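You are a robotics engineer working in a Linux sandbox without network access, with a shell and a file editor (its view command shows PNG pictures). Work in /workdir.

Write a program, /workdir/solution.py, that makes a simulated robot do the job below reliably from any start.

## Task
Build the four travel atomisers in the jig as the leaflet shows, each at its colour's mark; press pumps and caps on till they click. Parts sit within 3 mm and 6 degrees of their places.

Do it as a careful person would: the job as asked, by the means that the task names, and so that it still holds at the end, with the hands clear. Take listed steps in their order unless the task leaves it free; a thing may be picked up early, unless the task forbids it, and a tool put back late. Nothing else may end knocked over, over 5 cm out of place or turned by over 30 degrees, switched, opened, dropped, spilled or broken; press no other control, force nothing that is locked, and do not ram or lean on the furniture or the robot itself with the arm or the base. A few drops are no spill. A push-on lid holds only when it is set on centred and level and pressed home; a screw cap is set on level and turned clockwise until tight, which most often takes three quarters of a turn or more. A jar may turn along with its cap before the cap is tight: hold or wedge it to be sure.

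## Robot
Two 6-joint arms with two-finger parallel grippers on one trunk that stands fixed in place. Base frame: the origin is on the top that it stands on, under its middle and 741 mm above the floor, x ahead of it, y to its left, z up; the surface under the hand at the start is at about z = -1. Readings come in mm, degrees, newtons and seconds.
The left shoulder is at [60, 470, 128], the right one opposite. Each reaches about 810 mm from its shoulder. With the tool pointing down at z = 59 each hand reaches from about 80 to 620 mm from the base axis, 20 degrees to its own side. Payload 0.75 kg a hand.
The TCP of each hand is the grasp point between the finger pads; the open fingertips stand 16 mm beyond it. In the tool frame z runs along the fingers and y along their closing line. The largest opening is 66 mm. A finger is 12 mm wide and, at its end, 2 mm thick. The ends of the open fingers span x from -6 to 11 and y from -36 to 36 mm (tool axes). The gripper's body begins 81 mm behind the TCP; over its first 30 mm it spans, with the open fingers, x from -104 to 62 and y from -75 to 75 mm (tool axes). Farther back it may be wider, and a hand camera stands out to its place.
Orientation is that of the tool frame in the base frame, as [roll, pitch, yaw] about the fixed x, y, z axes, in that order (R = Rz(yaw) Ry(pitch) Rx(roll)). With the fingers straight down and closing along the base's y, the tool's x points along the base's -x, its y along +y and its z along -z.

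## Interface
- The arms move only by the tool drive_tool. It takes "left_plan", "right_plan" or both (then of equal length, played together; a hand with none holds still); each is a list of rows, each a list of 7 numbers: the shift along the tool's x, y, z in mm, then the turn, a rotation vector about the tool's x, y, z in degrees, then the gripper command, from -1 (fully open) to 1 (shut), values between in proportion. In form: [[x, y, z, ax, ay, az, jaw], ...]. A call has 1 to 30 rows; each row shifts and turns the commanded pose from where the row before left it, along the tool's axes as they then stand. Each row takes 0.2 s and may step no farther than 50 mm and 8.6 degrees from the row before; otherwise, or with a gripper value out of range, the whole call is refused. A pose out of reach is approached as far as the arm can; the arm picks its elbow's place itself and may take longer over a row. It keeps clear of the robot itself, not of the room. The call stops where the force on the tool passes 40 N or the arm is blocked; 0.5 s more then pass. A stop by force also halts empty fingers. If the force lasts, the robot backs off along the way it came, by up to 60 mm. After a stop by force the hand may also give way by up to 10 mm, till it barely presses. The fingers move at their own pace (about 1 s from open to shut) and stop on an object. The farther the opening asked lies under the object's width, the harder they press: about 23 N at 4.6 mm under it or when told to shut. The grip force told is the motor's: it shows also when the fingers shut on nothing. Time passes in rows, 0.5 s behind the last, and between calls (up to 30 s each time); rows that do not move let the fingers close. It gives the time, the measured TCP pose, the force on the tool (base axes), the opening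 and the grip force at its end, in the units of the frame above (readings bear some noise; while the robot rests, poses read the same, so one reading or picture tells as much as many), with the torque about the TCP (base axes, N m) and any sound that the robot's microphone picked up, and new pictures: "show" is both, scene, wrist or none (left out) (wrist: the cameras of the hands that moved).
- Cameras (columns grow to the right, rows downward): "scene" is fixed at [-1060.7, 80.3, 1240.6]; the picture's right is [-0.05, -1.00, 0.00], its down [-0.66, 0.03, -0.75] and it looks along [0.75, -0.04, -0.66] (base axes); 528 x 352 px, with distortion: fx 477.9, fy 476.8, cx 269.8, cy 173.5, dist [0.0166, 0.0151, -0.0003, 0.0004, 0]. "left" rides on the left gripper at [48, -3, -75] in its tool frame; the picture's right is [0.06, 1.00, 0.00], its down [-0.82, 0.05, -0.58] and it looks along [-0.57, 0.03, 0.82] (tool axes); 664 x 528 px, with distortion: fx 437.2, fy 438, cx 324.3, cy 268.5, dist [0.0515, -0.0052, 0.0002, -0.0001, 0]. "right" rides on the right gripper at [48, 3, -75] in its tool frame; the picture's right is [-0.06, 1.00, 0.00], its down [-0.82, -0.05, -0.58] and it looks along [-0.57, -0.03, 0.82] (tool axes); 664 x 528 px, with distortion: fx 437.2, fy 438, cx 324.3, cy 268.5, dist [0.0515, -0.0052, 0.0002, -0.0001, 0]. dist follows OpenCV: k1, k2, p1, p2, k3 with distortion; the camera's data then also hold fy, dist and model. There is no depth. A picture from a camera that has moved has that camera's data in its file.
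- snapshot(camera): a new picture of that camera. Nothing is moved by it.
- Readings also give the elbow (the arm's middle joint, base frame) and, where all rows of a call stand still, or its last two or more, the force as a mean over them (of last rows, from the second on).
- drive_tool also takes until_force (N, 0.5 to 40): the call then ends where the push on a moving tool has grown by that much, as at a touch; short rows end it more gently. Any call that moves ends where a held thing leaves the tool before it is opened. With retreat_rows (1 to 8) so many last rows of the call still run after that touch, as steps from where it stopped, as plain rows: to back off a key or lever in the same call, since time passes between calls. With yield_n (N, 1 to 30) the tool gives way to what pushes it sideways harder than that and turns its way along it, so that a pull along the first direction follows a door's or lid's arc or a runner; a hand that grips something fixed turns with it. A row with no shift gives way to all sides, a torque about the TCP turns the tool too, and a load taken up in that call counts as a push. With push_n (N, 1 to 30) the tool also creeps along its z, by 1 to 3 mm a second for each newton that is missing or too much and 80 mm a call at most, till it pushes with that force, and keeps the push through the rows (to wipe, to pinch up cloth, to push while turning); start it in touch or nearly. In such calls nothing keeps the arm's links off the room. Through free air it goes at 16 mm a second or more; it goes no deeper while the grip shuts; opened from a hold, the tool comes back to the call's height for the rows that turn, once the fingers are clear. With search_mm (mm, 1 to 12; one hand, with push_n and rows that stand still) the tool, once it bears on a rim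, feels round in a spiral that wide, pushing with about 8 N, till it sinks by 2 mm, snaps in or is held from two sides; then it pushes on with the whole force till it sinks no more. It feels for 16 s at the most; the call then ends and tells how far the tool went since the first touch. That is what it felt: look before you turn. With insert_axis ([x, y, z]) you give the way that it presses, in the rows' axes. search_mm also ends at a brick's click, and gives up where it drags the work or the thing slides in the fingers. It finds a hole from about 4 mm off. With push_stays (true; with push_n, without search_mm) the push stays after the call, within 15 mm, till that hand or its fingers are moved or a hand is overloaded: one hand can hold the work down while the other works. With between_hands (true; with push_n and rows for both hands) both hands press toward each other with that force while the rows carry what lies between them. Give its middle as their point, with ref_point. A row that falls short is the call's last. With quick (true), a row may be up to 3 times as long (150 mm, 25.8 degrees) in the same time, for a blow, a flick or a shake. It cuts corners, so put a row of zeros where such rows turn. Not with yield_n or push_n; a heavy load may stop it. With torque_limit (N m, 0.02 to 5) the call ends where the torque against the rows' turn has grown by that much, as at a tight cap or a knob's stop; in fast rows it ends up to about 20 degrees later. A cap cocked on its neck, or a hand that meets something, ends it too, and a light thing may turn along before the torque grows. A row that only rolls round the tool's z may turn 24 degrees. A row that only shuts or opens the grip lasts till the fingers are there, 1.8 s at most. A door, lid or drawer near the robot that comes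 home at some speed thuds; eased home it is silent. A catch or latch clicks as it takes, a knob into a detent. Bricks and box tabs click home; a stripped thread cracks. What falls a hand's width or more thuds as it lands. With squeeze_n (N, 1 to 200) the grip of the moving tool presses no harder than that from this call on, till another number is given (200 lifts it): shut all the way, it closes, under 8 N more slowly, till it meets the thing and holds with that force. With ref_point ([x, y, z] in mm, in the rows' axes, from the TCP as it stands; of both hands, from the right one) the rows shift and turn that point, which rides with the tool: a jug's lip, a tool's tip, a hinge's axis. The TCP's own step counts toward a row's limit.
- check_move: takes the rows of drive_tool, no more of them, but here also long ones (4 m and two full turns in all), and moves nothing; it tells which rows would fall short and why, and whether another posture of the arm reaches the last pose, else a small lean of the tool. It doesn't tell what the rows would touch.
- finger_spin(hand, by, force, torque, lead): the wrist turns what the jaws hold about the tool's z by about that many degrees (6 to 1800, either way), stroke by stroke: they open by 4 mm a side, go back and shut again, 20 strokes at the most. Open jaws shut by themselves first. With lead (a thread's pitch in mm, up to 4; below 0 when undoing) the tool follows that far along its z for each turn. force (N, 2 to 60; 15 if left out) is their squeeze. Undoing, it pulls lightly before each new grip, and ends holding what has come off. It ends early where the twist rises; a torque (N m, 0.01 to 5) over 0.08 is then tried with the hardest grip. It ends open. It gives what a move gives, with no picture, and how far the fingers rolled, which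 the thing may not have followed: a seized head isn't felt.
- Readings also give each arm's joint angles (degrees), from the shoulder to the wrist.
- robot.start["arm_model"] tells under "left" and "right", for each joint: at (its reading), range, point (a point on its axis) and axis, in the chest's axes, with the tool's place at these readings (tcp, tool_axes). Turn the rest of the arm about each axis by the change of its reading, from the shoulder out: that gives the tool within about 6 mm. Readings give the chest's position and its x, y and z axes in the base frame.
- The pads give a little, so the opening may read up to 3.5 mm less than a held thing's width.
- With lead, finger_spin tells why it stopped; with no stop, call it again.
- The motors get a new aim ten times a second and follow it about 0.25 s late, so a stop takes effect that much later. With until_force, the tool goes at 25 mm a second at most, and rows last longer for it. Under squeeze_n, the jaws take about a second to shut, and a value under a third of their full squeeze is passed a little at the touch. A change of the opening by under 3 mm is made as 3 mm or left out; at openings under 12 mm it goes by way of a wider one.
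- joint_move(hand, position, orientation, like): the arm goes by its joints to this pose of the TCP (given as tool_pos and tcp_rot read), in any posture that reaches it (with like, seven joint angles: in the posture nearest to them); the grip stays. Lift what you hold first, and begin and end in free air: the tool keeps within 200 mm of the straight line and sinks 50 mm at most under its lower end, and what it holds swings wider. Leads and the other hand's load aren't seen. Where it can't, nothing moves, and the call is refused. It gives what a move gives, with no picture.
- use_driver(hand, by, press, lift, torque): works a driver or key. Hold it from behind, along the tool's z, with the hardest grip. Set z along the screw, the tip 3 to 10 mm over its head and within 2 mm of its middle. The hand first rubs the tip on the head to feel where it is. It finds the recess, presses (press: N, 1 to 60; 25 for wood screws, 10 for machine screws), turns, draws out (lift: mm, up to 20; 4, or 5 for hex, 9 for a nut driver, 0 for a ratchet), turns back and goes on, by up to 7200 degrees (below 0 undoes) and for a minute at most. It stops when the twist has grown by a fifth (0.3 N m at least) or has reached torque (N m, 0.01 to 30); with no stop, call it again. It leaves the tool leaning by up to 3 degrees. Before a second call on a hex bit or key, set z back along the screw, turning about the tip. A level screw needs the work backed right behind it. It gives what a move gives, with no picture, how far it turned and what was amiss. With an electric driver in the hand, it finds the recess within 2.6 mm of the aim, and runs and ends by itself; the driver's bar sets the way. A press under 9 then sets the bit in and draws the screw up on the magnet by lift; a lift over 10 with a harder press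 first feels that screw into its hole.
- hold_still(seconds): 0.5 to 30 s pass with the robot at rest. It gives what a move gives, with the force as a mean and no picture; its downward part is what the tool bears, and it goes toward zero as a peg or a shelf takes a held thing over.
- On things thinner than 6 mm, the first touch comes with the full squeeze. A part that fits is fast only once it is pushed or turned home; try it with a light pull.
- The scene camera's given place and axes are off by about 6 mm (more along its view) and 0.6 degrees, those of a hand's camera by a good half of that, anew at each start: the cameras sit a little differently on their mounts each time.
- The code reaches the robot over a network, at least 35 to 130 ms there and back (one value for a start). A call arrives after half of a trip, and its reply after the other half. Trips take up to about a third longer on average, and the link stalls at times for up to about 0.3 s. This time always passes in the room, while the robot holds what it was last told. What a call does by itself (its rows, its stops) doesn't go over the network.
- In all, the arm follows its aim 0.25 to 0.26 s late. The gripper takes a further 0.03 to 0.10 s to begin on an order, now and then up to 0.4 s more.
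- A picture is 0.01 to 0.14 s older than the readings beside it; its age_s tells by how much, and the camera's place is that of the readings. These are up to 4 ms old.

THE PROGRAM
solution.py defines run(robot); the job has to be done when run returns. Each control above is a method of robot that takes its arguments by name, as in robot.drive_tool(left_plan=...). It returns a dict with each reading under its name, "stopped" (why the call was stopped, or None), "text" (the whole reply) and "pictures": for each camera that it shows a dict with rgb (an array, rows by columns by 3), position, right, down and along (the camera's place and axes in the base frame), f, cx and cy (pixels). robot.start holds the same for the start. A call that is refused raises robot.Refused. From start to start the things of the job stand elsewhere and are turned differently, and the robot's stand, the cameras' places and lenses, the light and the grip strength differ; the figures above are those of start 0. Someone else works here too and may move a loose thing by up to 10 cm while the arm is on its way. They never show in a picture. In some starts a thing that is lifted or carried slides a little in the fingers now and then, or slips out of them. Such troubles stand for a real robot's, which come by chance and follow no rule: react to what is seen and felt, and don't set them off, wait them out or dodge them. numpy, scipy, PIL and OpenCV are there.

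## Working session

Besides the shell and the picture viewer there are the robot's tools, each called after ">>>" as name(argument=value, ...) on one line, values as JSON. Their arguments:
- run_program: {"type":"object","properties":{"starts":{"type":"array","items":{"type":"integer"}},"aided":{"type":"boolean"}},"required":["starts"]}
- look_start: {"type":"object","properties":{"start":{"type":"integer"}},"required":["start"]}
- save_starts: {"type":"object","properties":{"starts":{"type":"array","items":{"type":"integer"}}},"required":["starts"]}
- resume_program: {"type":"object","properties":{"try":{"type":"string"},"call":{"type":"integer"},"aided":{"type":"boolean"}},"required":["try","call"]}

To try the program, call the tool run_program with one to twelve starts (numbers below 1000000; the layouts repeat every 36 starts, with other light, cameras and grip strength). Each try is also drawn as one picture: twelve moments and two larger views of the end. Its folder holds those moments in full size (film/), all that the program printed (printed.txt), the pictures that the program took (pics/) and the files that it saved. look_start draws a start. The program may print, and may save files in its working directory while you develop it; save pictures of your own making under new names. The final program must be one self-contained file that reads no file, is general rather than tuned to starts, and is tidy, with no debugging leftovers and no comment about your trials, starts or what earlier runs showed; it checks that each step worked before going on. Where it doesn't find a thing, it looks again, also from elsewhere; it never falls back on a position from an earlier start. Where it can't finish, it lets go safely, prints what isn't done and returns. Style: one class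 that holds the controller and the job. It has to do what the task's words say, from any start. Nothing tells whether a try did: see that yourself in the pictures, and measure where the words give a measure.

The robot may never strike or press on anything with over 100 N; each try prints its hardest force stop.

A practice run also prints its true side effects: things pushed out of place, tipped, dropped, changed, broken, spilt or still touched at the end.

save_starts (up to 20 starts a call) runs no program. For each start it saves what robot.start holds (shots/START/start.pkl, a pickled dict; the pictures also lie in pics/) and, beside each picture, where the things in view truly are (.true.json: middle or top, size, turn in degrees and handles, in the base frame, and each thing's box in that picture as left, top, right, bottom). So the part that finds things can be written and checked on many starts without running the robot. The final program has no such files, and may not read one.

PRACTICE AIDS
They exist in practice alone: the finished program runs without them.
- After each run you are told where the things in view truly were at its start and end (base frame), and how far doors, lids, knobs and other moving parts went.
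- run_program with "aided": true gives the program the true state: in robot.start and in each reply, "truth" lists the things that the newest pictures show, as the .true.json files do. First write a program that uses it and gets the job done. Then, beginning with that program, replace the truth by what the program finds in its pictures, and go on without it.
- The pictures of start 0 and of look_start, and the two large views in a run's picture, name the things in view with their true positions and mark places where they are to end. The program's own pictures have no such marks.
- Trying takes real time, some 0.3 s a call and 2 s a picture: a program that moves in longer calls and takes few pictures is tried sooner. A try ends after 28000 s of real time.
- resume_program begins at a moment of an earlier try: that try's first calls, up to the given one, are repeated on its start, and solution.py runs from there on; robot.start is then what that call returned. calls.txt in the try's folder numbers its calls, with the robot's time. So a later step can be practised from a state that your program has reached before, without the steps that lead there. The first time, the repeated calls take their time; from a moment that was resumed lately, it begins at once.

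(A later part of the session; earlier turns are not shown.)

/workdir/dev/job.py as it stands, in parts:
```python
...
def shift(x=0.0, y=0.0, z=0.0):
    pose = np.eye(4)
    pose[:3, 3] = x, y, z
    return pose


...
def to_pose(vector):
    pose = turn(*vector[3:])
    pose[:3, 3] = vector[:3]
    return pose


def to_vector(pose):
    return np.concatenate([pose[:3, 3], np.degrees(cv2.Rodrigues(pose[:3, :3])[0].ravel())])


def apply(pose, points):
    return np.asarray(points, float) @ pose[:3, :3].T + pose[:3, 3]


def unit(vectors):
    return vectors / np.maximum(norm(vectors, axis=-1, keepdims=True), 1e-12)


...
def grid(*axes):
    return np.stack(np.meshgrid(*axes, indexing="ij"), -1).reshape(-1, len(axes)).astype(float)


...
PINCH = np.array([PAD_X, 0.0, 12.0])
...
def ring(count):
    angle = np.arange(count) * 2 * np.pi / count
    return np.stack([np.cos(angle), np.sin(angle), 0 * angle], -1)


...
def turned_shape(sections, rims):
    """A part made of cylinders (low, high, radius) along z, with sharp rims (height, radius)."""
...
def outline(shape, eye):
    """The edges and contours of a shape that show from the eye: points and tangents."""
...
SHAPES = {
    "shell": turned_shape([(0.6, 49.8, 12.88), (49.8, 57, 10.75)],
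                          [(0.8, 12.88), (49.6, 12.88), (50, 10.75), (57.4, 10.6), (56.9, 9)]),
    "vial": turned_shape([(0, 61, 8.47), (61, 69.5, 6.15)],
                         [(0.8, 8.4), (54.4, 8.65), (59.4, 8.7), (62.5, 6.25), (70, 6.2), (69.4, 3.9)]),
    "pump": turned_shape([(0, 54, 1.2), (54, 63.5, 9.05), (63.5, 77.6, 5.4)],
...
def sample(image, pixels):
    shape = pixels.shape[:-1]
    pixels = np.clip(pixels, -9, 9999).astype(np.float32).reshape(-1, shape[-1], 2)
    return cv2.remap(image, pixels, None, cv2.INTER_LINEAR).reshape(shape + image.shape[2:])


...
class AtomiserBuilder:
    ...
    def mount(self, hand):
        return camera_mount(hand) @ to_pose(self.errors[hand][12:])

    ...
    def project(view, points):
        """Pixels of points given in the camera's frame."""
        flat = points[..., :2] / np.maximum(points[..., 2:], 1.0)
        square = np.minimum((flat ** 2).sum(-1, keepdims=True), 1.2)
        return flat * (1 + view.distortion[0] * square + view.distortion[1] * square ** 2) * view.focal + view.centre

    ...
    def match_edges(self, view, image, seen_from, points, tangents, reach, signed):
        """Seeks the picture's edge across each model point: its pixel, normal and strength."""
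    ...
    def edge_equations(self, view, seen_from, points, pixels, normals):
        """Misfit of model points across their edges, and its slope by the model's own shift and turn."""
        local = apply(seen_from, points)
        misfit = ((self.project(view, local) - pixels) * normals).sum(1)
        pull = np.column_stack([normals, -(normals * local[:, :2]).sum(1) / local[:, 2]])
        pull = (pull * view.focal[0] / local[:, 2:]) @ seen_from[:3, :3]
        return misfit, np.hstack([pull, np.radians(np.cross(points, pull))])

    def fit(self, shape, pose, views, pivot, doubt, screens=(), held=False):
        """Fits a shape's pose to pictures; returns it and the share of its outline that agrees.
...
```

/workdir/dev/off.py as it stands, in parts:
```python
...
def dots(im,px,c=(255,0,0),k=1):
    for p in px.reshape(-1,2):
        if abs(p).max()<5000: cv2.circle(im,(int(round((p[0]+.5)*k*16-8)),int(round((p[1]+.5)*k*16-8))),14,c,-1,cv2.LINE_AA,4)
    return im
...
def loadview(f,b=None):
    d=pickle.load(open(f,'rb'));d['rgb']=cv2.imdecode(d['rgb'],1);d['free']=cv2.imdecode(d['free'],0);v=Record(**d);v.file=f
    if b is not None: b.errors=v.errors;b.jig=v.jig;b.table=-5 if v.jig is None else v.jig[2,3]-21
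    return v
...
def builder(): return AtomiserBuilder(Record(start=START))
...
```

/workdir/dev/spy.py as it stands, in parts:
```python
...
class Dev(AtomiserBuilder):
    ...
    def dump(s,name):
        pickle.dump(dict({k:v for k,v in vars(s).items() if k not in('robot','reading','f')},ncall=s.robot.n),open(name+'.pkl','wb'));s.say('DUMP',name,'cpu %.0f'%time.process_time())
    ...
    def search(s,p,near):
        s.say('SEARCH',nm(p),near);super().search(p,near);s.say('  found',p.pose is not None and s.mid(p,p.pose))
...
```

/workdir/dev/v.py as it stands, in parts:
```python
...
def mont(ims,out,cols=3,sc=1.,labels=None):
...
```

View /tmp/a.png

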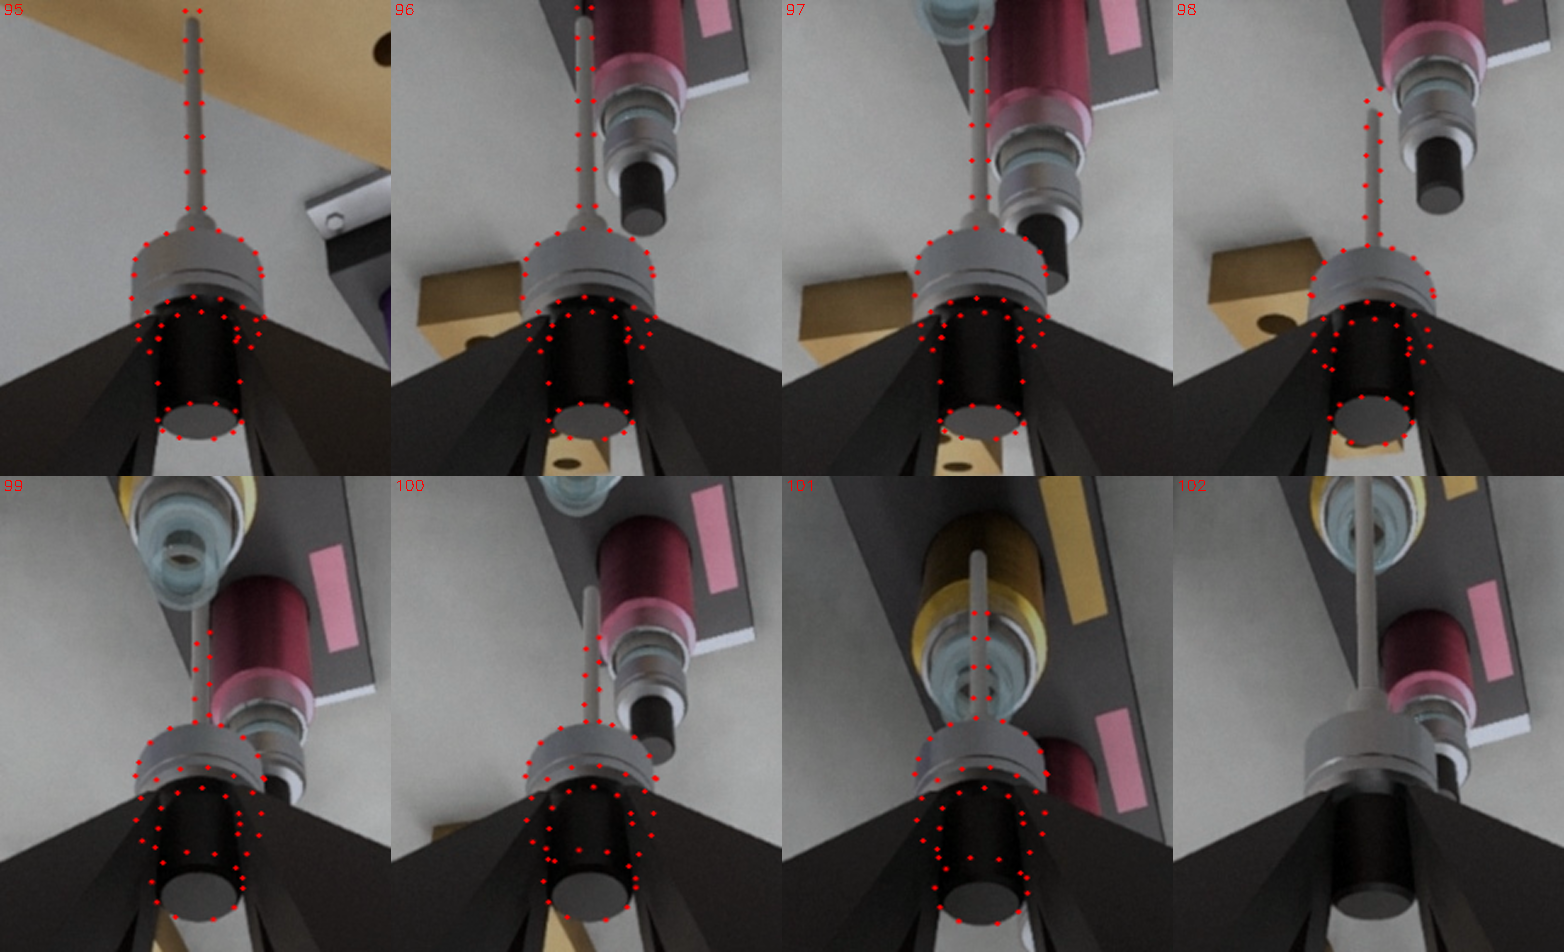

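```bash
cd /workdir/dev; cat > t2.py <<'E'
from off import *
import re
b=builder();D=[]
for run in sorted(glob.glob('/workdir/runs/029_start*'))+sorted(glob.glob('/workdir/runs/026_start*')):
    if not os.path.isdir(run): continue
    r=run.split('/')[-1];kind='';k=0
    for l in open(run+'/log.txt'):
        if 'PLAN' in l: kind='pump' if 'pump' in l else '';k=0
        m=re.search(r'hand v(\d+)',l)
        if m and kind:
            k+=1;n=int(m[1])
            try: v2=pickle.load(open(f'{run}/views/{n+1:03d}.pkl','rb'))
            except Exception: continue
            v=loadview(f'{run}/views/{n:03d}.pkl',b);L=v2['state']['load'][v.hand]
            if L is None or k>2 and r!='029_start0': continue
            D.append((r,n,k,L.held,v.state['load'][v.hand].held,L.lean,l))
pickle.dump(D,open('/tmp/held.pkl','wb'));print(len(D))
S=[]
for r,n,k,held,_,lean,l in D:
    if k==1: continue
    v=loadview(f'/workdir/runs/{r}/views/{n:03d}.pkl',b);sf=inv(b.mount(v.hand))@held
    a,t=b.project(v,apply(sf,[[0,0,40],[0,0,0]]));d=unit(t-a);nn=np.array([d[1],-d[0]])
    px=t+np.arange(-70,50)[:,None,None]*d+np.arange(-8,9)[None,:,None]*nn
    im=sample(v.rgb,px).copy();im[70,:3]=255,0,0;im[:,-1]=255;S.append(im)
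while len(S)%30: S.append(S[0]*0)
im=np.vstack([np.hstack(S[i:i+30]) for i in range(0,len(S),30)]);cv2.imwrite('/tmp/a.png',cv2.resize(im[:,:,::-1],None,fx=3,fy=3,interpolation=cv2.INTER_CUBIC))
print([d[5] for d in D if d[2]>1])
E
python t2.py
```

```text
Traceback (most recent call last):
  File "/workdir/dev/t2.py", line 16, in <module>
    D.append((r,n,k,L.held,v.state['load'][v.hand].held,L.lean,l))
                                                        ^^^^^^
AttributeError: 'types.SimpleNamespace' object has no attribute 'lean'
```

View /tmp/a.png

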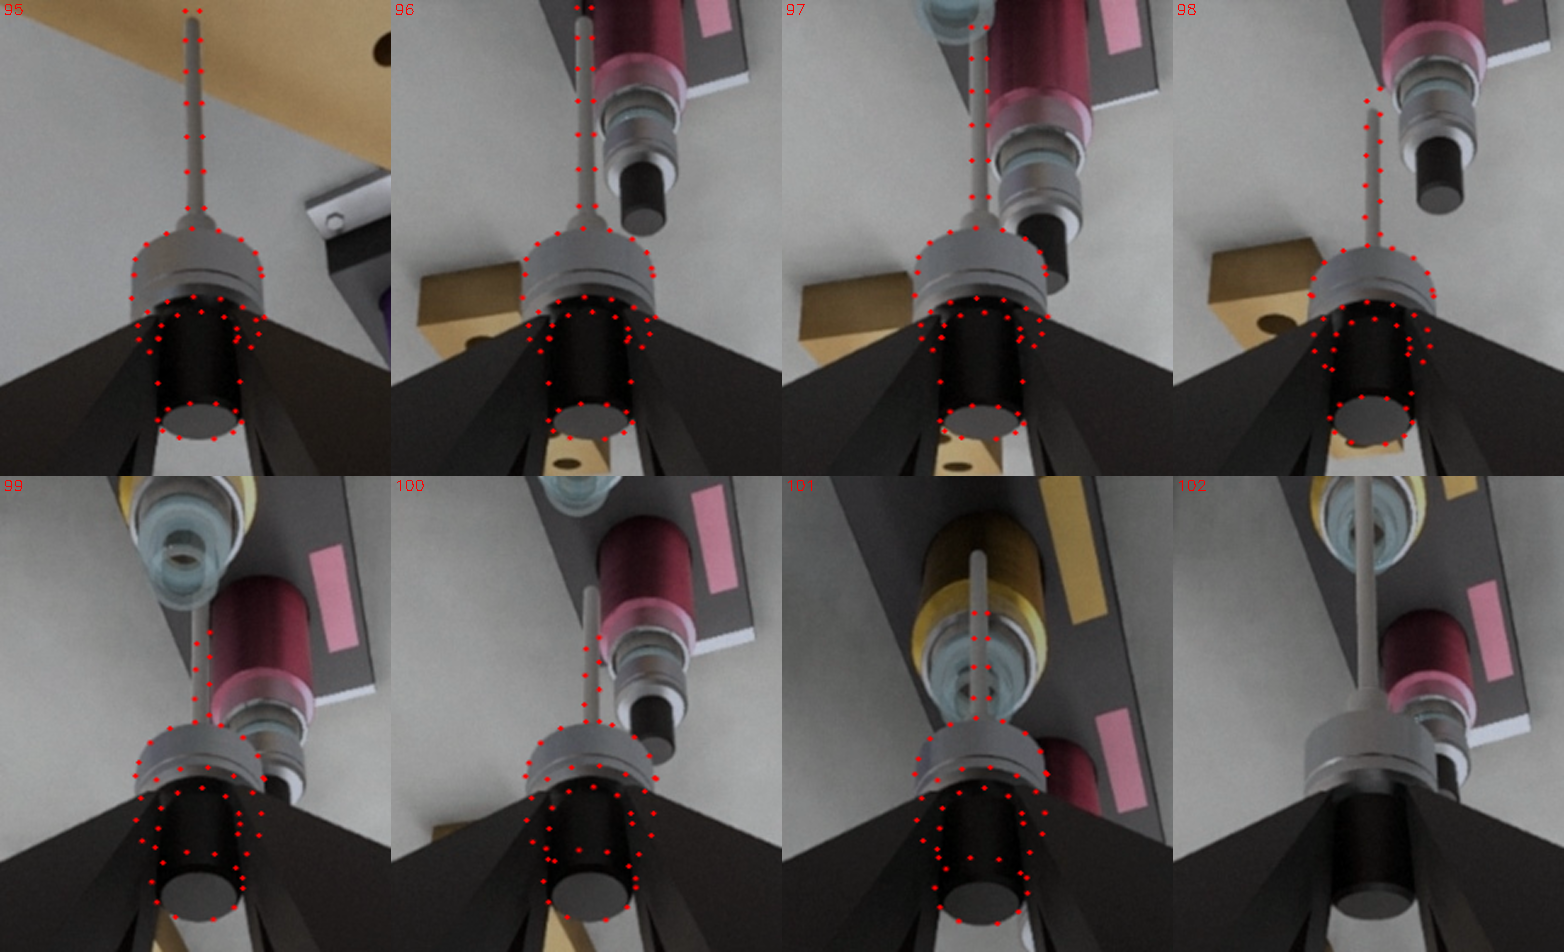

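```bash
cd /workdir/dev; sed -i "s/L.lean,l))/getattr(L,'lean',99),l))/" t2.py; python t2.py
```

```text
145
[45, 30, 30, 30, 30, 30, 30, 20, 10, 10, 10, 20, 30, 30, 20, 30, 30, 30, 20, 30, 30, 20, 20, 30, 20, 10, 10, 20, 10, 10, 10, 20, 10, 10, 10, 30, 20, 10, 10, 30, 30, 20, 10, 20, 10, 10, 10, 20, 10, 20, 10, 99, 99, 99, 99, 99, 99, 99, 99, 99, 99, 99, 99, 99, 99, 99, 99, 99, 99, 99, 99, 99, 99, 99, 99]
```

View /tmp/a.png

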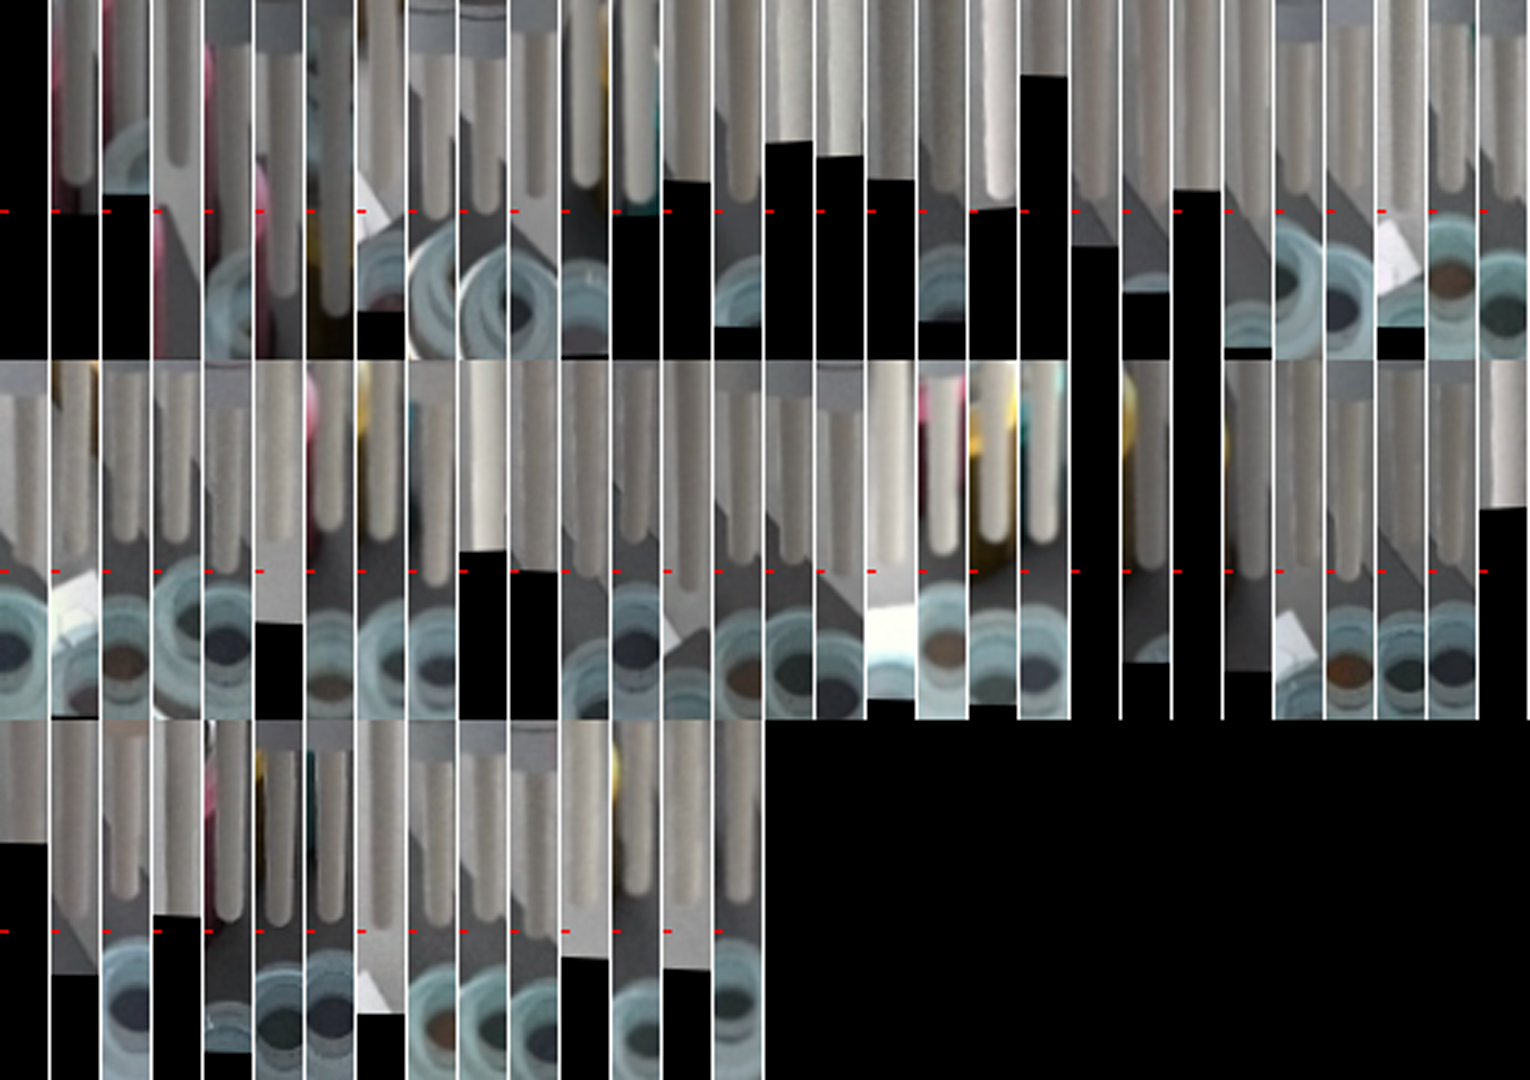

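```bash
cd /workdir/dev; cat > t3.py <<'E'
from off import *
b=builder();D=pickle.load(open('/tmp/held.pkl','rb'))
X=[]
for r,n,k,held,prior,lean,l in D:
    if k==1: X.append([lean,*to_vector(inv(prior@shift(z=66))@held@shift(z=66))[:5]])
X=np.array(X)
for le in sorted(set(X[:,0])): print(le,(X[:,0]==le).sum(),np.median(X[X[:,0]==le,1:],0),X[X[:,0]==le,1:].std(0))
ims=[];lab=[]
for i in [2,20,40,62,70,90]:
    r,n,k,held,prior,lean,l=D[i];v=loadview(f'/workdir/runs/{r}/views/{n:03d}.pkl',b);P=inv(b.mount(v.hand))@held
    c=b.project(v,apply(P,[0,0,64])).astype(int);im=cv2.resize((255*(v.rgb/255.)**.6).astype(np.uint8),None,fx=3,fy=3,interpolation=cv2.INTER_CUBIC)
    pts,_=outline(SHAPES['pump'],inv(P)[:3,3]);dots(im,b.project(v,apply(P,pts)),k=3)
    ims.append(im[3*c[1]-260:3*c[1]+240,3*c[0]-170:3*c[0]+170]);lab.append(lean)
mont(ims,'/tmp/a.png',3,1.2,lab)
E
python t3.py
```

```text
10.0 19 [ 0.07  0.04 -0.01  0.14  0.42] [ 0.54  0.46  0.72  0.46  1.04]
20.0 14 [-0.02 -0.01  0.37  0.02  1.3 ] [ 0.41  0.32  0.37  0.31  0.8 ]
30.0 12 [-0.4  -0.    0.59  0.15  0.85] [ 0.33  0.25  0.54  0.34  0.8 ]
45.0 1 [-0.54 -0.59 -3.95  0.01 -0.19] [ 0.  0.  0.  0.  0.]
99.0 24 [-0.27  0.09  0.26  0.03  0.8 ] [ 0.51  0.49  0.58  0.39  0.93]
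```

View /tmp/a.png

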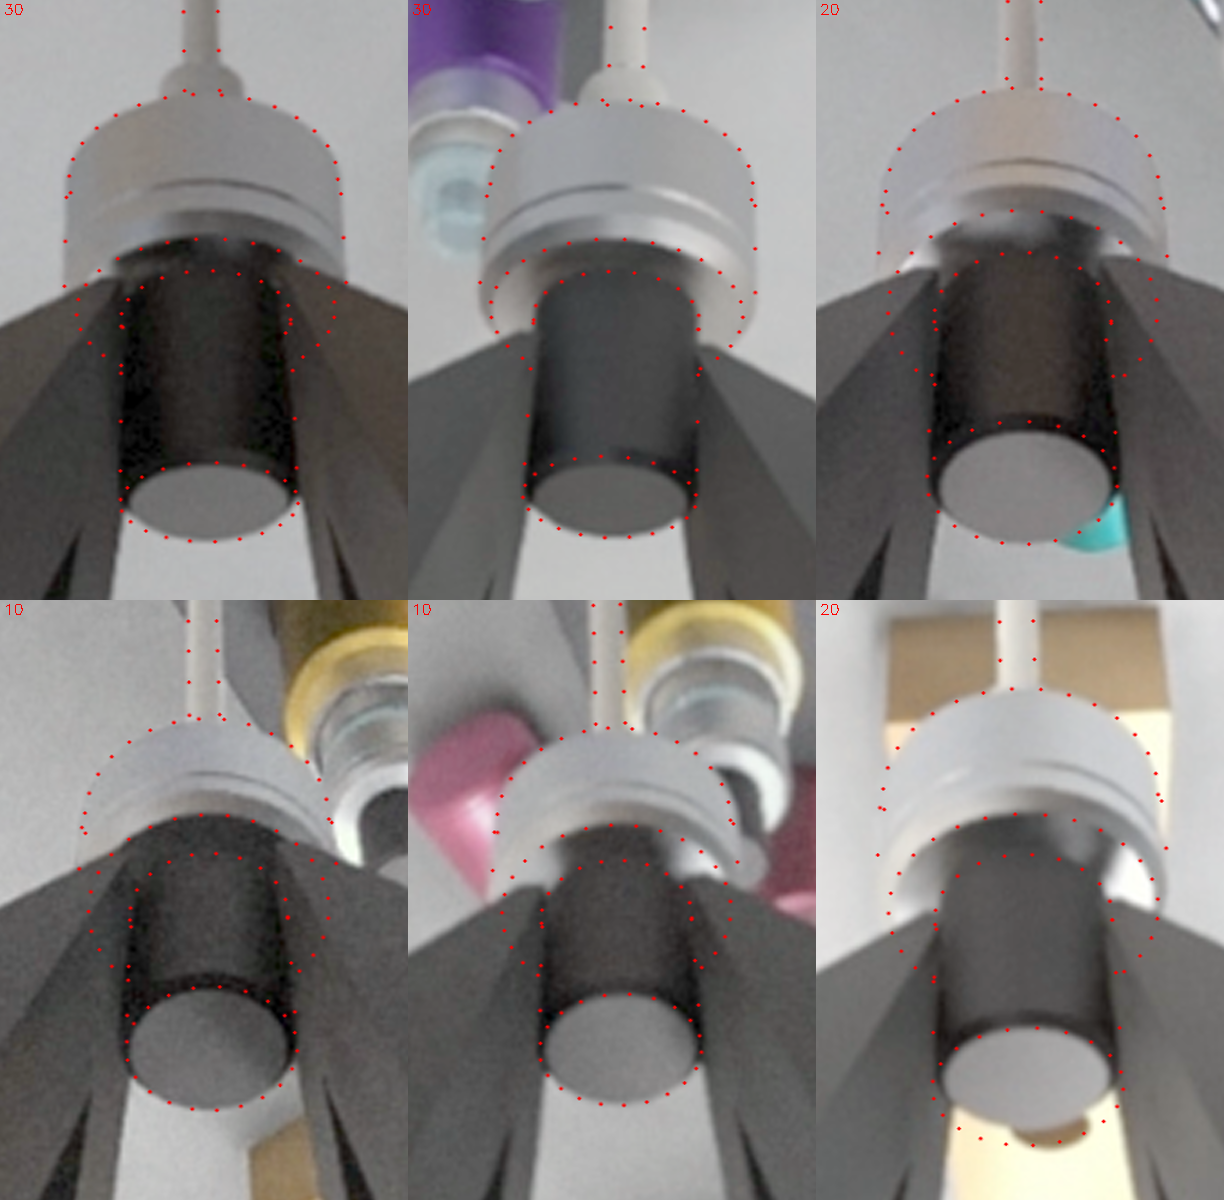

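```bash
cd /workdir/dev; sed -n 815,832p job.py; cat > t4.py <<'E'
from off import *
import job
b=builder();D=pickle.load(open('/tmp/held.pkl','rb'))
SHAPES['pump']=turned_shape([(0,54,1.45),(54,63.5,9.05),(63.5,77.6,5.45)],[(54,8.9),(64.1,8.25),(64.4,5.45),(77.9,5.0)])
def tube_end(self,view,held):
    seen_from=inv(self.mount(view.hand))@held
    root,foot=self.project(view,apply(seen_from,[[0,0,34],[0,0,0]]))
    along=unit(foot-root)
    collar=self.project(view,apply(seen_from,9*ring(24)+[0,0,54]))
    root=root+along*max(0,((collar-root)@along).max()+5)
    line=root+np.arange(200)[:,None,None]*along+np.arange(-2.4,2.5,.8)[:,None]*along[::-1]*[1,-1]
    line=line[np.cumprod(sample(view.free,line).min(1)==255)>0]
    if len(line)<24: return None,0,root,along
    strip=sample(cv2.GaussianBlur(view.rgb.astype(np.float32),(0,0),.7),line)
    ahead=cv2.blur(strip,(1,3))
    step=np.sqrt(((ahead[6:]-ahead[:-6])**2).mean((1,2)))
    return step,0,root,along
S=[];R=[]
for r,n,k,held,prior,lean,l in D:
    v=loadview(f'/workdir/runs/{r}/views/{n:03d}.pkl',b)
    held,ag=b.fit(SHAPES['pump'],held,[v],shift(*PINCH),[3,1.5,3,1.5,4,1.5],(),True)
    step,_,root,d=tube_end(b,v,held)
    R.append((r,n,k,held,prior,lean,step,root,d,ag))
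pickle.dump(R,open('/tmp/held2.pkl','wb'))
X=np.array([to_vector(inv(x[4]@shift(z=66))@x[3]@shift(z=66)) for x in R if x[2]==1]);print(np.median(X,0),X.std(0),np.mean([x[-1] for x in R]))
for r,n,k,held,prior,lean,step,root,d,ag in R[::2]:
    v=loadview(f'/workdir/runs/{r}/views/{n:03d}.pkl',b);nn=np.array([d[1],-d[0]])
    im=sample(v.rgb,root+np.arange(0,130)[:,None,None]*d+np.arange(-7,14)[None,:,None]*nn).copy();im[:,14:]=255
    if step is not None:
        for i,s in enumerate(step[:126]): im[i+3,14:14+min(7,int(s/2))]=(255,0,0)
    S.append(im)
while len(S)%25: S.append(S[0]*0)
im=np.vstack([np.hstack(S[i:i+25]) for i in range(0,len(S),25)]);cv2.imwrite('/tmp/a.png',cv2.resize(im[:,:,::-1],None,fx=3,fy=3,interpolation=cv2.INTER_NEAREST))
E
python t4.py
```

```text
        image = cv2.GaussianBlur(view.rgb.astype(np.float32), (0, 0), 1.0)
        contrast = norm(sample(image, pixels + step * across) - sample(image, pixels - step * across), axis=-1)
        scores = np.where(sample(view.free, pixels) == 255, contrast / (contrast + 25), 0.3).mean(1)
        likely = []
        while len(likely) < 3 and scores.max() > 0:
            likely.append(changes[scores.argmax()])
            scores[norm(pixels - pixels[scores.argmax()], axis=-1).mean(1) < 2.5 * step] = 0
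        return likely

    # ------------------------------------------------- jig and calibration

    def jig_contrast(self, view, pose, moves):
        """How well the picture shows the jig's edges for each shift of this pose."""
        seen_from = inv(self.camera(view)) @ pose
        points, normals = jig_edges(inv(seen_from)[:3, 3])
        weight = np.where(points[::2, 2] > 0, 1.0, 0.4)
        light = np.log(cv2.GaussianBlur(view.rgb.max(2).astype(np.float32), (0, 0), 1.2) + 10)
        bright, dark = (self.project(view, apply(seen_from, (points + side * normals)[::2] + moves[:, None]))
[ 0.1   0.01  0.   -0.02  1.74  0.  ] [ 0.45  0.45  0.77  0.45  0.66  0.01] 0.7716664655075521
```

View /tmp/a.png

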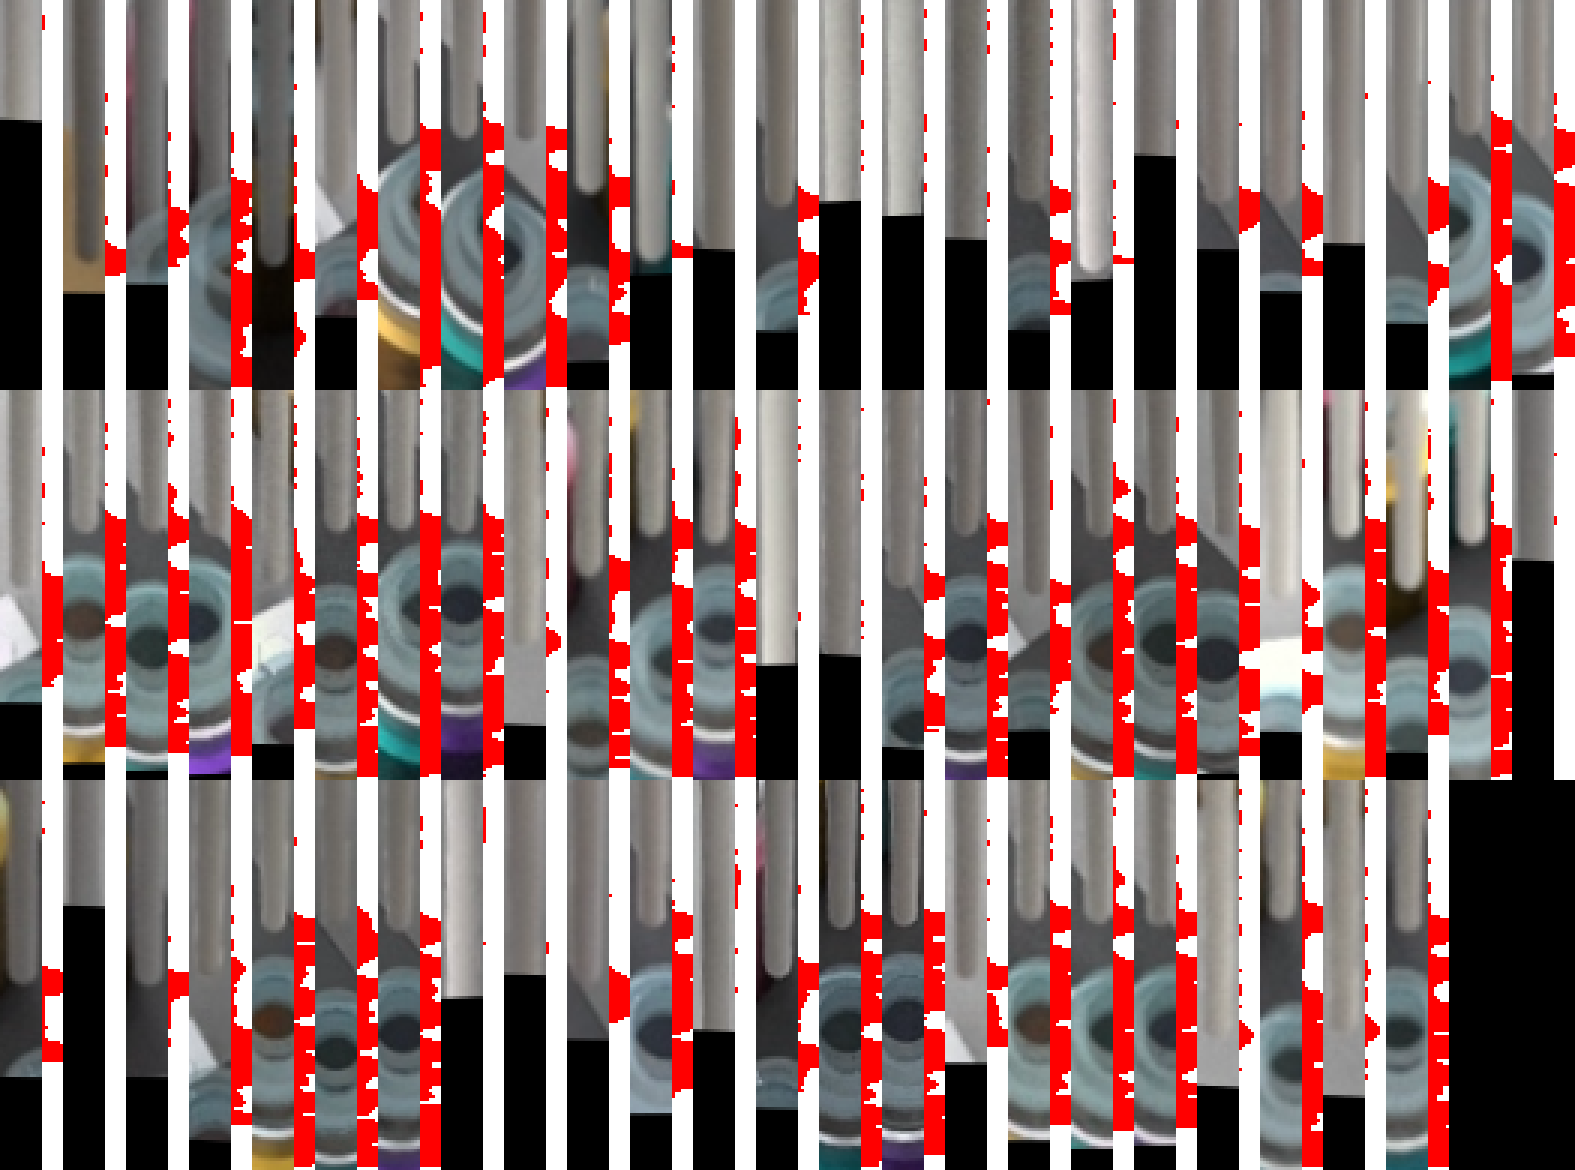

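```bash
cd /workdir/dev; cat > t5.py <<'E'
from off import *
from scipy.optimize import least_squares
b=builder();R=[x for x in pickle.load(open('/tmp/held2.pkl','rb')) if x[2]==1]
rims=np.array([(54,8.9),(64.1,8.25),(64.4,5.45),(77.9,5.0)]);rad=np.array([1.45,9.05,5.45])
def mk(): return turned_shape([(0,rims[0,0],rad[0]),(rims[0,0],63.5,rad[1]),(63.5,77.4,rad[2])],[tuple(x) for x in rims])
def tube_end(self,view,held):
    seen_from=inv(self.mount(view.hand))@held
    root,foot=self.project(view,apply(seen_from,[[0,0,34],[0,0,0]]));along=unit(foot-root)
    collar=self.project(view,apply(seen_from,9*ring(24)+[0,0,54]));root=root+along*max(0,((collar-root)@along).max()+5)
    line=root+np.arange(200)[:,None,None]*along+np.arange(-1.5,1.6,1)[:,None]*along[::-1]*[1,-1]
    line=line[np.cumprod(sample(view.free,line).min(1)==255)>0]
    if len(line)<20: return None
    strip=cv2.blur(sample(view.rgb.astype(np.float32),line),(2,3));step=np.sqrt(((strip[4:]-strip[:-4])**2).mean((1,2)))
    i=np.argmax(step>6)
    if step[i]<=6 or i+6>len(step): return None
    i+=step[i:i+7].argmax();return line[i+2].mean(0),along
for it in range(3):
    A=np.zeros((11,11));g=np.zeros(11);T=[];sw=[]
    for r,n,k,held,prior,lean,*_ in R:
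        v=loadview(f'/workdir/runs/{r}/views/{n:03d}.pkl',b);sh=mk()
        d=to_vector(inv(prior@shift(z=66))@held@shift(z=66));d[4]=0;g0=prior@shift(z=66)@to_pose(d)@shift(z=-66)
        P,ag=b.fit(sh,g0,[v],shift(*PINCH),[2,1,2,1.5,0,1.5],(),True)
        if it==2: sw.append(to_vector(inv(P)@b.fit(sh,P,[v],shift(*PINCH),[2,1,2,1.5,4,1.5],(),True)[0])[4])
        sf=inv(b.mount(v.hand))@P;pts,tan=outline(sh,inv(sf)[:3,3])
        px,nr,st=b.match_edges(v,cv2.GaussianBlur(v.rgb.astype(np.float32),(0,0),.8),sf,pts,tan,3,False);m,J=b.edge_equations(v,sf,pts,px,nr)
        w=np.clip((st-4)/16,0,1)/(1+(m/1.)**2);K=np.zeros((len(pts),11));rr=norm(pts[:,:2],axis=1);out=(J[:,:2]*unit(pts[:,:2])).sum(1);side=abs(tan[:,2])>.5
        for j,(h,q) in enumerate(rims): s=~side&(abs(pts[:,2]-h)<.01);K[s,2*j]=J[s,2];K[s,2*j+1]=out[s]
        for j,q in enumerate(rad): s=side&(abs(rr-q)<.01);K[s,8+j]=out[s]
        Jp=J[:,:4];H=inv(Jp.T*w@Jp+np.eye(4)*.1);A+=K.T*w@K-K.T*w@Jp@H@(Jp.T*w@K);g+=K.T@(w*m)-K.T*w@Jp@H@(Jp.T@(w*m))
        e=tube_end(b,v,P)
        if e is not None:
            hs=np.arange(-10,25,.25);pp=b.project(v,apply(sf,grid([0],[0],hs)))@e[1]+1.45*437/norm(sf[:3,3]);T.append((tilt:=np.degrees(np.arctan2(-P[0,2],-P[2,2])),hs[abs(pp-e[0]@e[1]).argmin()],pp[40]-e[0]@e[1],pp[40]-pp[44]))
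    A[6,6]+=1e9;A[9,9]+=1e9;x=-np.linalg.solve(A+np.eye(11),g);rims+=x[:8].reshape(4,2);rad+=x[8:];print(rims.ravel(),rad)
T=np.array(T);print('swing',np.mean(sw),np.std(sw))
for lo in (5,15,25): s=(T[:,0]>lo)&(T[:,0]<lo+10);print(lo,s.sum(),np.median(T[s],0),T[s].std(0))
E
python t5.py
```

```text
[ 54.41   9.07  64.21   8.1   64.31   5.39  77.9    4.7 ] [ 1.32  9.05  5.3 ]
[ 54.54   9.09  64.24   8.09  64.3    5.37  77.9    4.67] [ 1.23  9.05  5.28]
[ 54.56   9.1   64.25   8.1   64.3    5.37  77.9    4.66] [ 1.18  9.05  5.27]
swing 0.11766774632584419 0.3621221943732961
5 30 [ 9.11  2.    2.3   1.2 ] [ 0.65  1.51  1.82  0.03]
15 20 [ 19.33   1.25   2.14   1.71] [ 0.52  1.83  3.24  0.03]
25 5 [ 29.6    1.75   3.79   2.31] [ 0.44  3.63  8.75  0.03]
```

```bash
cd /workdir; grep -n -B9 -A2 "see v167" runs/029_start6/log.txt | cut -c1-170; echo; grep -B5 -A12 "^323/" runs/029_start13/log.txt | cut -c1-170; echo;  grep -B5 -A12 "^236/" runs/029_start5/log.txt | cut -c1-170; echo; grep -B22 -A3 "INSERT False" runs/029_start6/log.txt | cut -c1-150
```

```text
305-992/1279       sink n9 13.3 [-2.7  1.4  1.   0.6  0.6] F[ -8. -13.   8.] T[335, -121, 12]/90
306-996/1284   see v162 purple cap True 0.85 [-0.7  0.5 -0.3] [ 333.9 -121.    10.8]/90 T[334, -120, 12]/90
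307-996/1284 PLAN purple cap right 55 cost 1.2 1.9 room 11 31 to None [ 320. -150.] 0 [ 33  26 102  45  58  64] [  27   33   95   52   83 -135]
308-1000/1294   see v163 purple cap True 0.88 [-0.7  0.5 -0.6] [ 333.3 -120.4   10.2]/90 T[334, -120, 12]/90
309-1002/1297   see v164 purple cap True 0.86 [ 0.1 -0.2  0.4] [ 333.4 -120.6   10.6]/90 T[334, -120, 12]/90
310-1007/1302      align n1 0.8 sink n3 8.4 
311-1010/1305   hand v165 0.95 [-0.5 -1.5  0.1 -1.2 -0.3] 24.3 [ 337.  -119.3   37.3]/90 T[337, -118, 38]/90
312-1013/1313   hand v166 0.92 [ 0.3  0.  -0.1 -0.2  0. ] 24.3 [ 320.3 -148.8   48.9]/1 T[322, -149, 48]/1
313-1017/1317       sink n3 28.3 [-0.2 -2.  12.3 -0.7  0.1] F[-2. -2.  5.] T[323, -149, 34]/1
314:1021/1322   see v167 purple cap False 0.50 [0. 0. 0.] [ 321.4 -148.6   35.1]/0 T[330, -146, 21]/0
315-1021/1322 SEARCH purple cap [ 321.4 -148.6   35.1]
316-1025/1328   found [ 330.8 -147.7   22. ]/0 T[330, -146, 21]/0

308/450 DUMP vial1 cpu 36
308/450 PLAN  vial left 10 cost 0.0 0.0 room 19 30 to 0 [293.7 115.6] 0 [ 23 -29 149  -5  50  39] [ 55  11 104   1  51  -1]
310/455   see v80  vial True 0.87 [1.2 0.6 0.7] [245.1 408.3  34.8]/0 T[249, 408, 35]/0
312/458   see v81  vial True 0.83 [-0.1  0.   0.1] [245.  408.3  35. ]/0 T[249, 408, 35]/0
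320/465      align n2 0.8 sink n5 -0.3 
323/469   hand v82 0.53 [ 12.5  -0.6   3.3   0.5 -15.1] 16.0 [250.2 407.7  86.8]/16 T[250, 407, 84]/1
326/474   hand v83 0.62 [-0.8 -0.5  3.8 -0.3  1.1] 16.0 [292.6 113.5 121.1]/1 T[296, 117, 116]/15
331/479      align n1 0.3 sink n3 10.7 [ 4.3  0.4 58.7  0.1  0. ] F[-8. 11.  4.] T[299, 118, 93]/20
337/484      align n3 0.6 sink n3 10.3 [ 4.2  0.6 58.3  0.2  0.3] F[-2.  2.  8.] T[299, 118, 93]/21
341/487      align n1 0.4 sink n3 11.7 [-1.3 -0.6 59.7 -0.   1.8] F[-8. 10.  5.] T[297, 120, 93]/17
345/490      align n1 0.6 sink n3 10.9 [ 0.6  3.6 58.9  0.1  1.7] F[-4.  5.  7.] T[300, 122, 94]/23
353/496      align n5 0.6 sink n3 -1.0 [-1.8 -3.1 47.   0.2  3.6] F[-11.  16.  -4.] T[293, 120, 82]/25
355/499   hand v84 0.79 [-26.2  -0.4   1.5  -0.4  28.5] 15.7 [287.  122.8  68. ]/28 T[292, 123, 68]/29
355/499   INSERT False [-26.2  -1.9  34.1  -0.4  28.3] F[  9. -14.   2.] T[292, 123, 68]/29
357/502   hand v85 0.90 [-0.8 -0.1 -0.1 -0.1  0.8] 15.7 [286.1 123.5 111.6]/29 T[292, 124, 112]/29
367/510      align n4 0.3 sink n5 0.6 [ 0.4 -0.5 48.6  0.4  1. ] F[-3.  4.  3.] T[300, 115, 87]/2
369/513   hand v86 0.81 [-0.8 -0.1 -0.2 -0.1  0.9] 15.7 [294.  116.2  68.7]/1 T[300, 116, 69]/0
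373/517       sink n3 0.6 [-0.7 -0.1  2.6 -0.2  0.4] F[ 1. -2.  6.] T[300, 116, 42]/0

224/349 DUMP shell0 cpu 36
224/349 PLAN  vial right 30 cost 0.2 0.3 room 25 33 to 3 [ 265.7 -149.7] 0 [66 36 70 -3 42  2] [ 53  -2 129  19  26 -35]
227/361   see v62  vial True 0.71 [ 1.9 -0.5 -0.3] [322.2  87.1  36.3]/0 T[319, 87, 36]/0
229/364   see v63  vial True 0.70 [ 0.4  0.8 -0.7] [322.5  87.9  35.6]/0 T[319, 87, 36]/0
233/368      align n2 0.3 sink n1 -2.2 
236/372   hand v64 0.63 [ 7.6 -0.8 -5.9 -0.7 -3. ] 15.6 [327.8  91.4  72. ]/3 T[322, 86, 75]/0
239/377   hand v65 0.68 [-2.7  0.6  1.8  0.3 -0.7] 15.6 [ 263.7 -152.2  115.9]/1 T[261, -155, 116]/3
250/386      align n6 0.5 sink n4 5.4 [ 1.3  0.2 53.4 -0.2  0.4] F[-3. -4.  9.] T[263, -151, 94]/5
250/386      PECK
260/393      align n2 0.8 sink n5 5.7 [-0.3  1.6 53.7 -0.1  0.6] F[-2. -6. 10.] T[261, -152, 95]/6
260/393      PECK
276/406      align n7 0.7 sink n6 5.4 [ 1.8 -1.9 53.4 -0.3  0.3] F[-5. -8.  8.] T[265, -153, 95]/8
276/406      PECK
288/415      align n4 0.3 sink n5 5.3 [-0.1 -0.2 53.3 -0.3  0.7] F[-3. -6.  9.] T[262, -154, 95]/10
288/415      PECK
299/423      align n2 0.3 sink n6 4.9 [ 2.8  0.1 52.9 -0.5  0.2] F[-4. -7.  8.] T[262, -152, 95]/11
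299/423   INSERT False [ 2.8  0.1 52.9 -0.5  0.2] F[-4. -7.  8.] T[262, -152, 95]/11
301/425   hand v66 0.68 [-11.6   0.1   1.4   0.1  10.5] 15.6 [ 263.2 -151.   117. ]/11 T[262, -152, 117]/11

425/572      tip [ 0.8 -1.  -1.8] z [-0.7  1.4] F [ 3. -6. 26.] T[226, 121, 56]/1
426/573      tip [ 0.5 -0.8 -1.7] z [-0.7  1.5] F [-1.  5. -5.] T[226, 121, 56]/0
427/574   PRESS pump left True 3.2 [65  8 96 -2 74  5] T[226, 121, 56]/0
427/574 DUMP pump0 cpu 35
427/574 PLAN  pump right 20 cost 0.1 0.3 room 13 37 to 1 [223.5  65.1] 0 [ 60 -15 136   2  40  -1] [71 29 74  2 57 -1]
430/582   see v91  pump True 0.80 [-0.1 -0.6 -1. ] [ 203.8 -203.9   44.7]/0 T[202, -201, 44]/0
432/585   see v92  pump True 0.82 [-0.2  0.4 -0.1] [ 203.7 -203.5   44.5]/0 T[202, -201, 44]/0
437/590      align n2 0.7 sink n2 0.8 
440/595   hand v93 0.75 [-2.2 -0.2 -0.1  0.   2.2] 9.7 [ 202.3 -205.3  121.6]/3 T[202, -202, 121]/1
442/599   hand v94 0.63 [-3.3 -0.4 -0.  -0.3  2.8] 9.7 [224.2  64.1 142.1]/3 T[225, 68, 141]/2
443/600      PECK
454/609      align n2 0.7 sink n5 0.5 [ 0.9  0.1 52.5  0.3  1.1] F[-0. -1.  4.] T[225, 71, 111]/5
456/612   hand v95 0.65 [ 3.1  0.5 -0.7  0.3 -1.3] 9.7 [225.1  67.1 104.8]/2 T[226, 70, 105]/8
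472/626      align n3 0.5 sink n12 3.2 [-1.2  0.9  2.8  0.2  1.3] F[ -6. -15.   5.] T[226, 75, 66]/17
472/626      PECK
481/633      align n1 0.6 sink n5 2.9 [2.1 2.3 2.4 0.6 0.4] F[-3. -9.  8.] T[225, 78, 66]/18
481/633      PECK
489/639      align n1 0.7 sink n5 3.4 [-1.7  1.9  2.9  0.7  1.2] F[ -4. -12.   4.] T[225, 75, 67]/18
489/639      PECK
502/650      align n3 0.5 sink n7 3.3 [-0.2  2.1  2.8  0.4  0.9] F[ -5. -14.   6.] T[225, 76, 66]/18
502/650      PECK
507/654      align n1 0.8 sink n3 10.0 [0.7 0.1 9.5 0.5 0.4] F[ -5. -14.   6.] T[227, 76, 73]/19
507/654   INSERT False [0.7 0.1 9.5 0.5 0.4] F[ -5. -14.   6.] T[227, 76, 73]/19
509/658   hand v96 0.83 [ 18.2  -0.2   3.   -0.1 -13.1] 9.7 [225.6  74.3 138.7]/12 T[225, 76, 141]/18
514/662      align n1 0.4 sink n3 -1.0 [-1.9 -0.1 51.  -0.2  1.1] F[ -9. -28.  -8.] T[224, 66, 113]/5
516/665   hand v97 0.92 [ 0.4 -0.   0.7 -0.  -0.8] 9.7 [222.8  65.7  94.6]/1 T[223, 68, 96]/6
```

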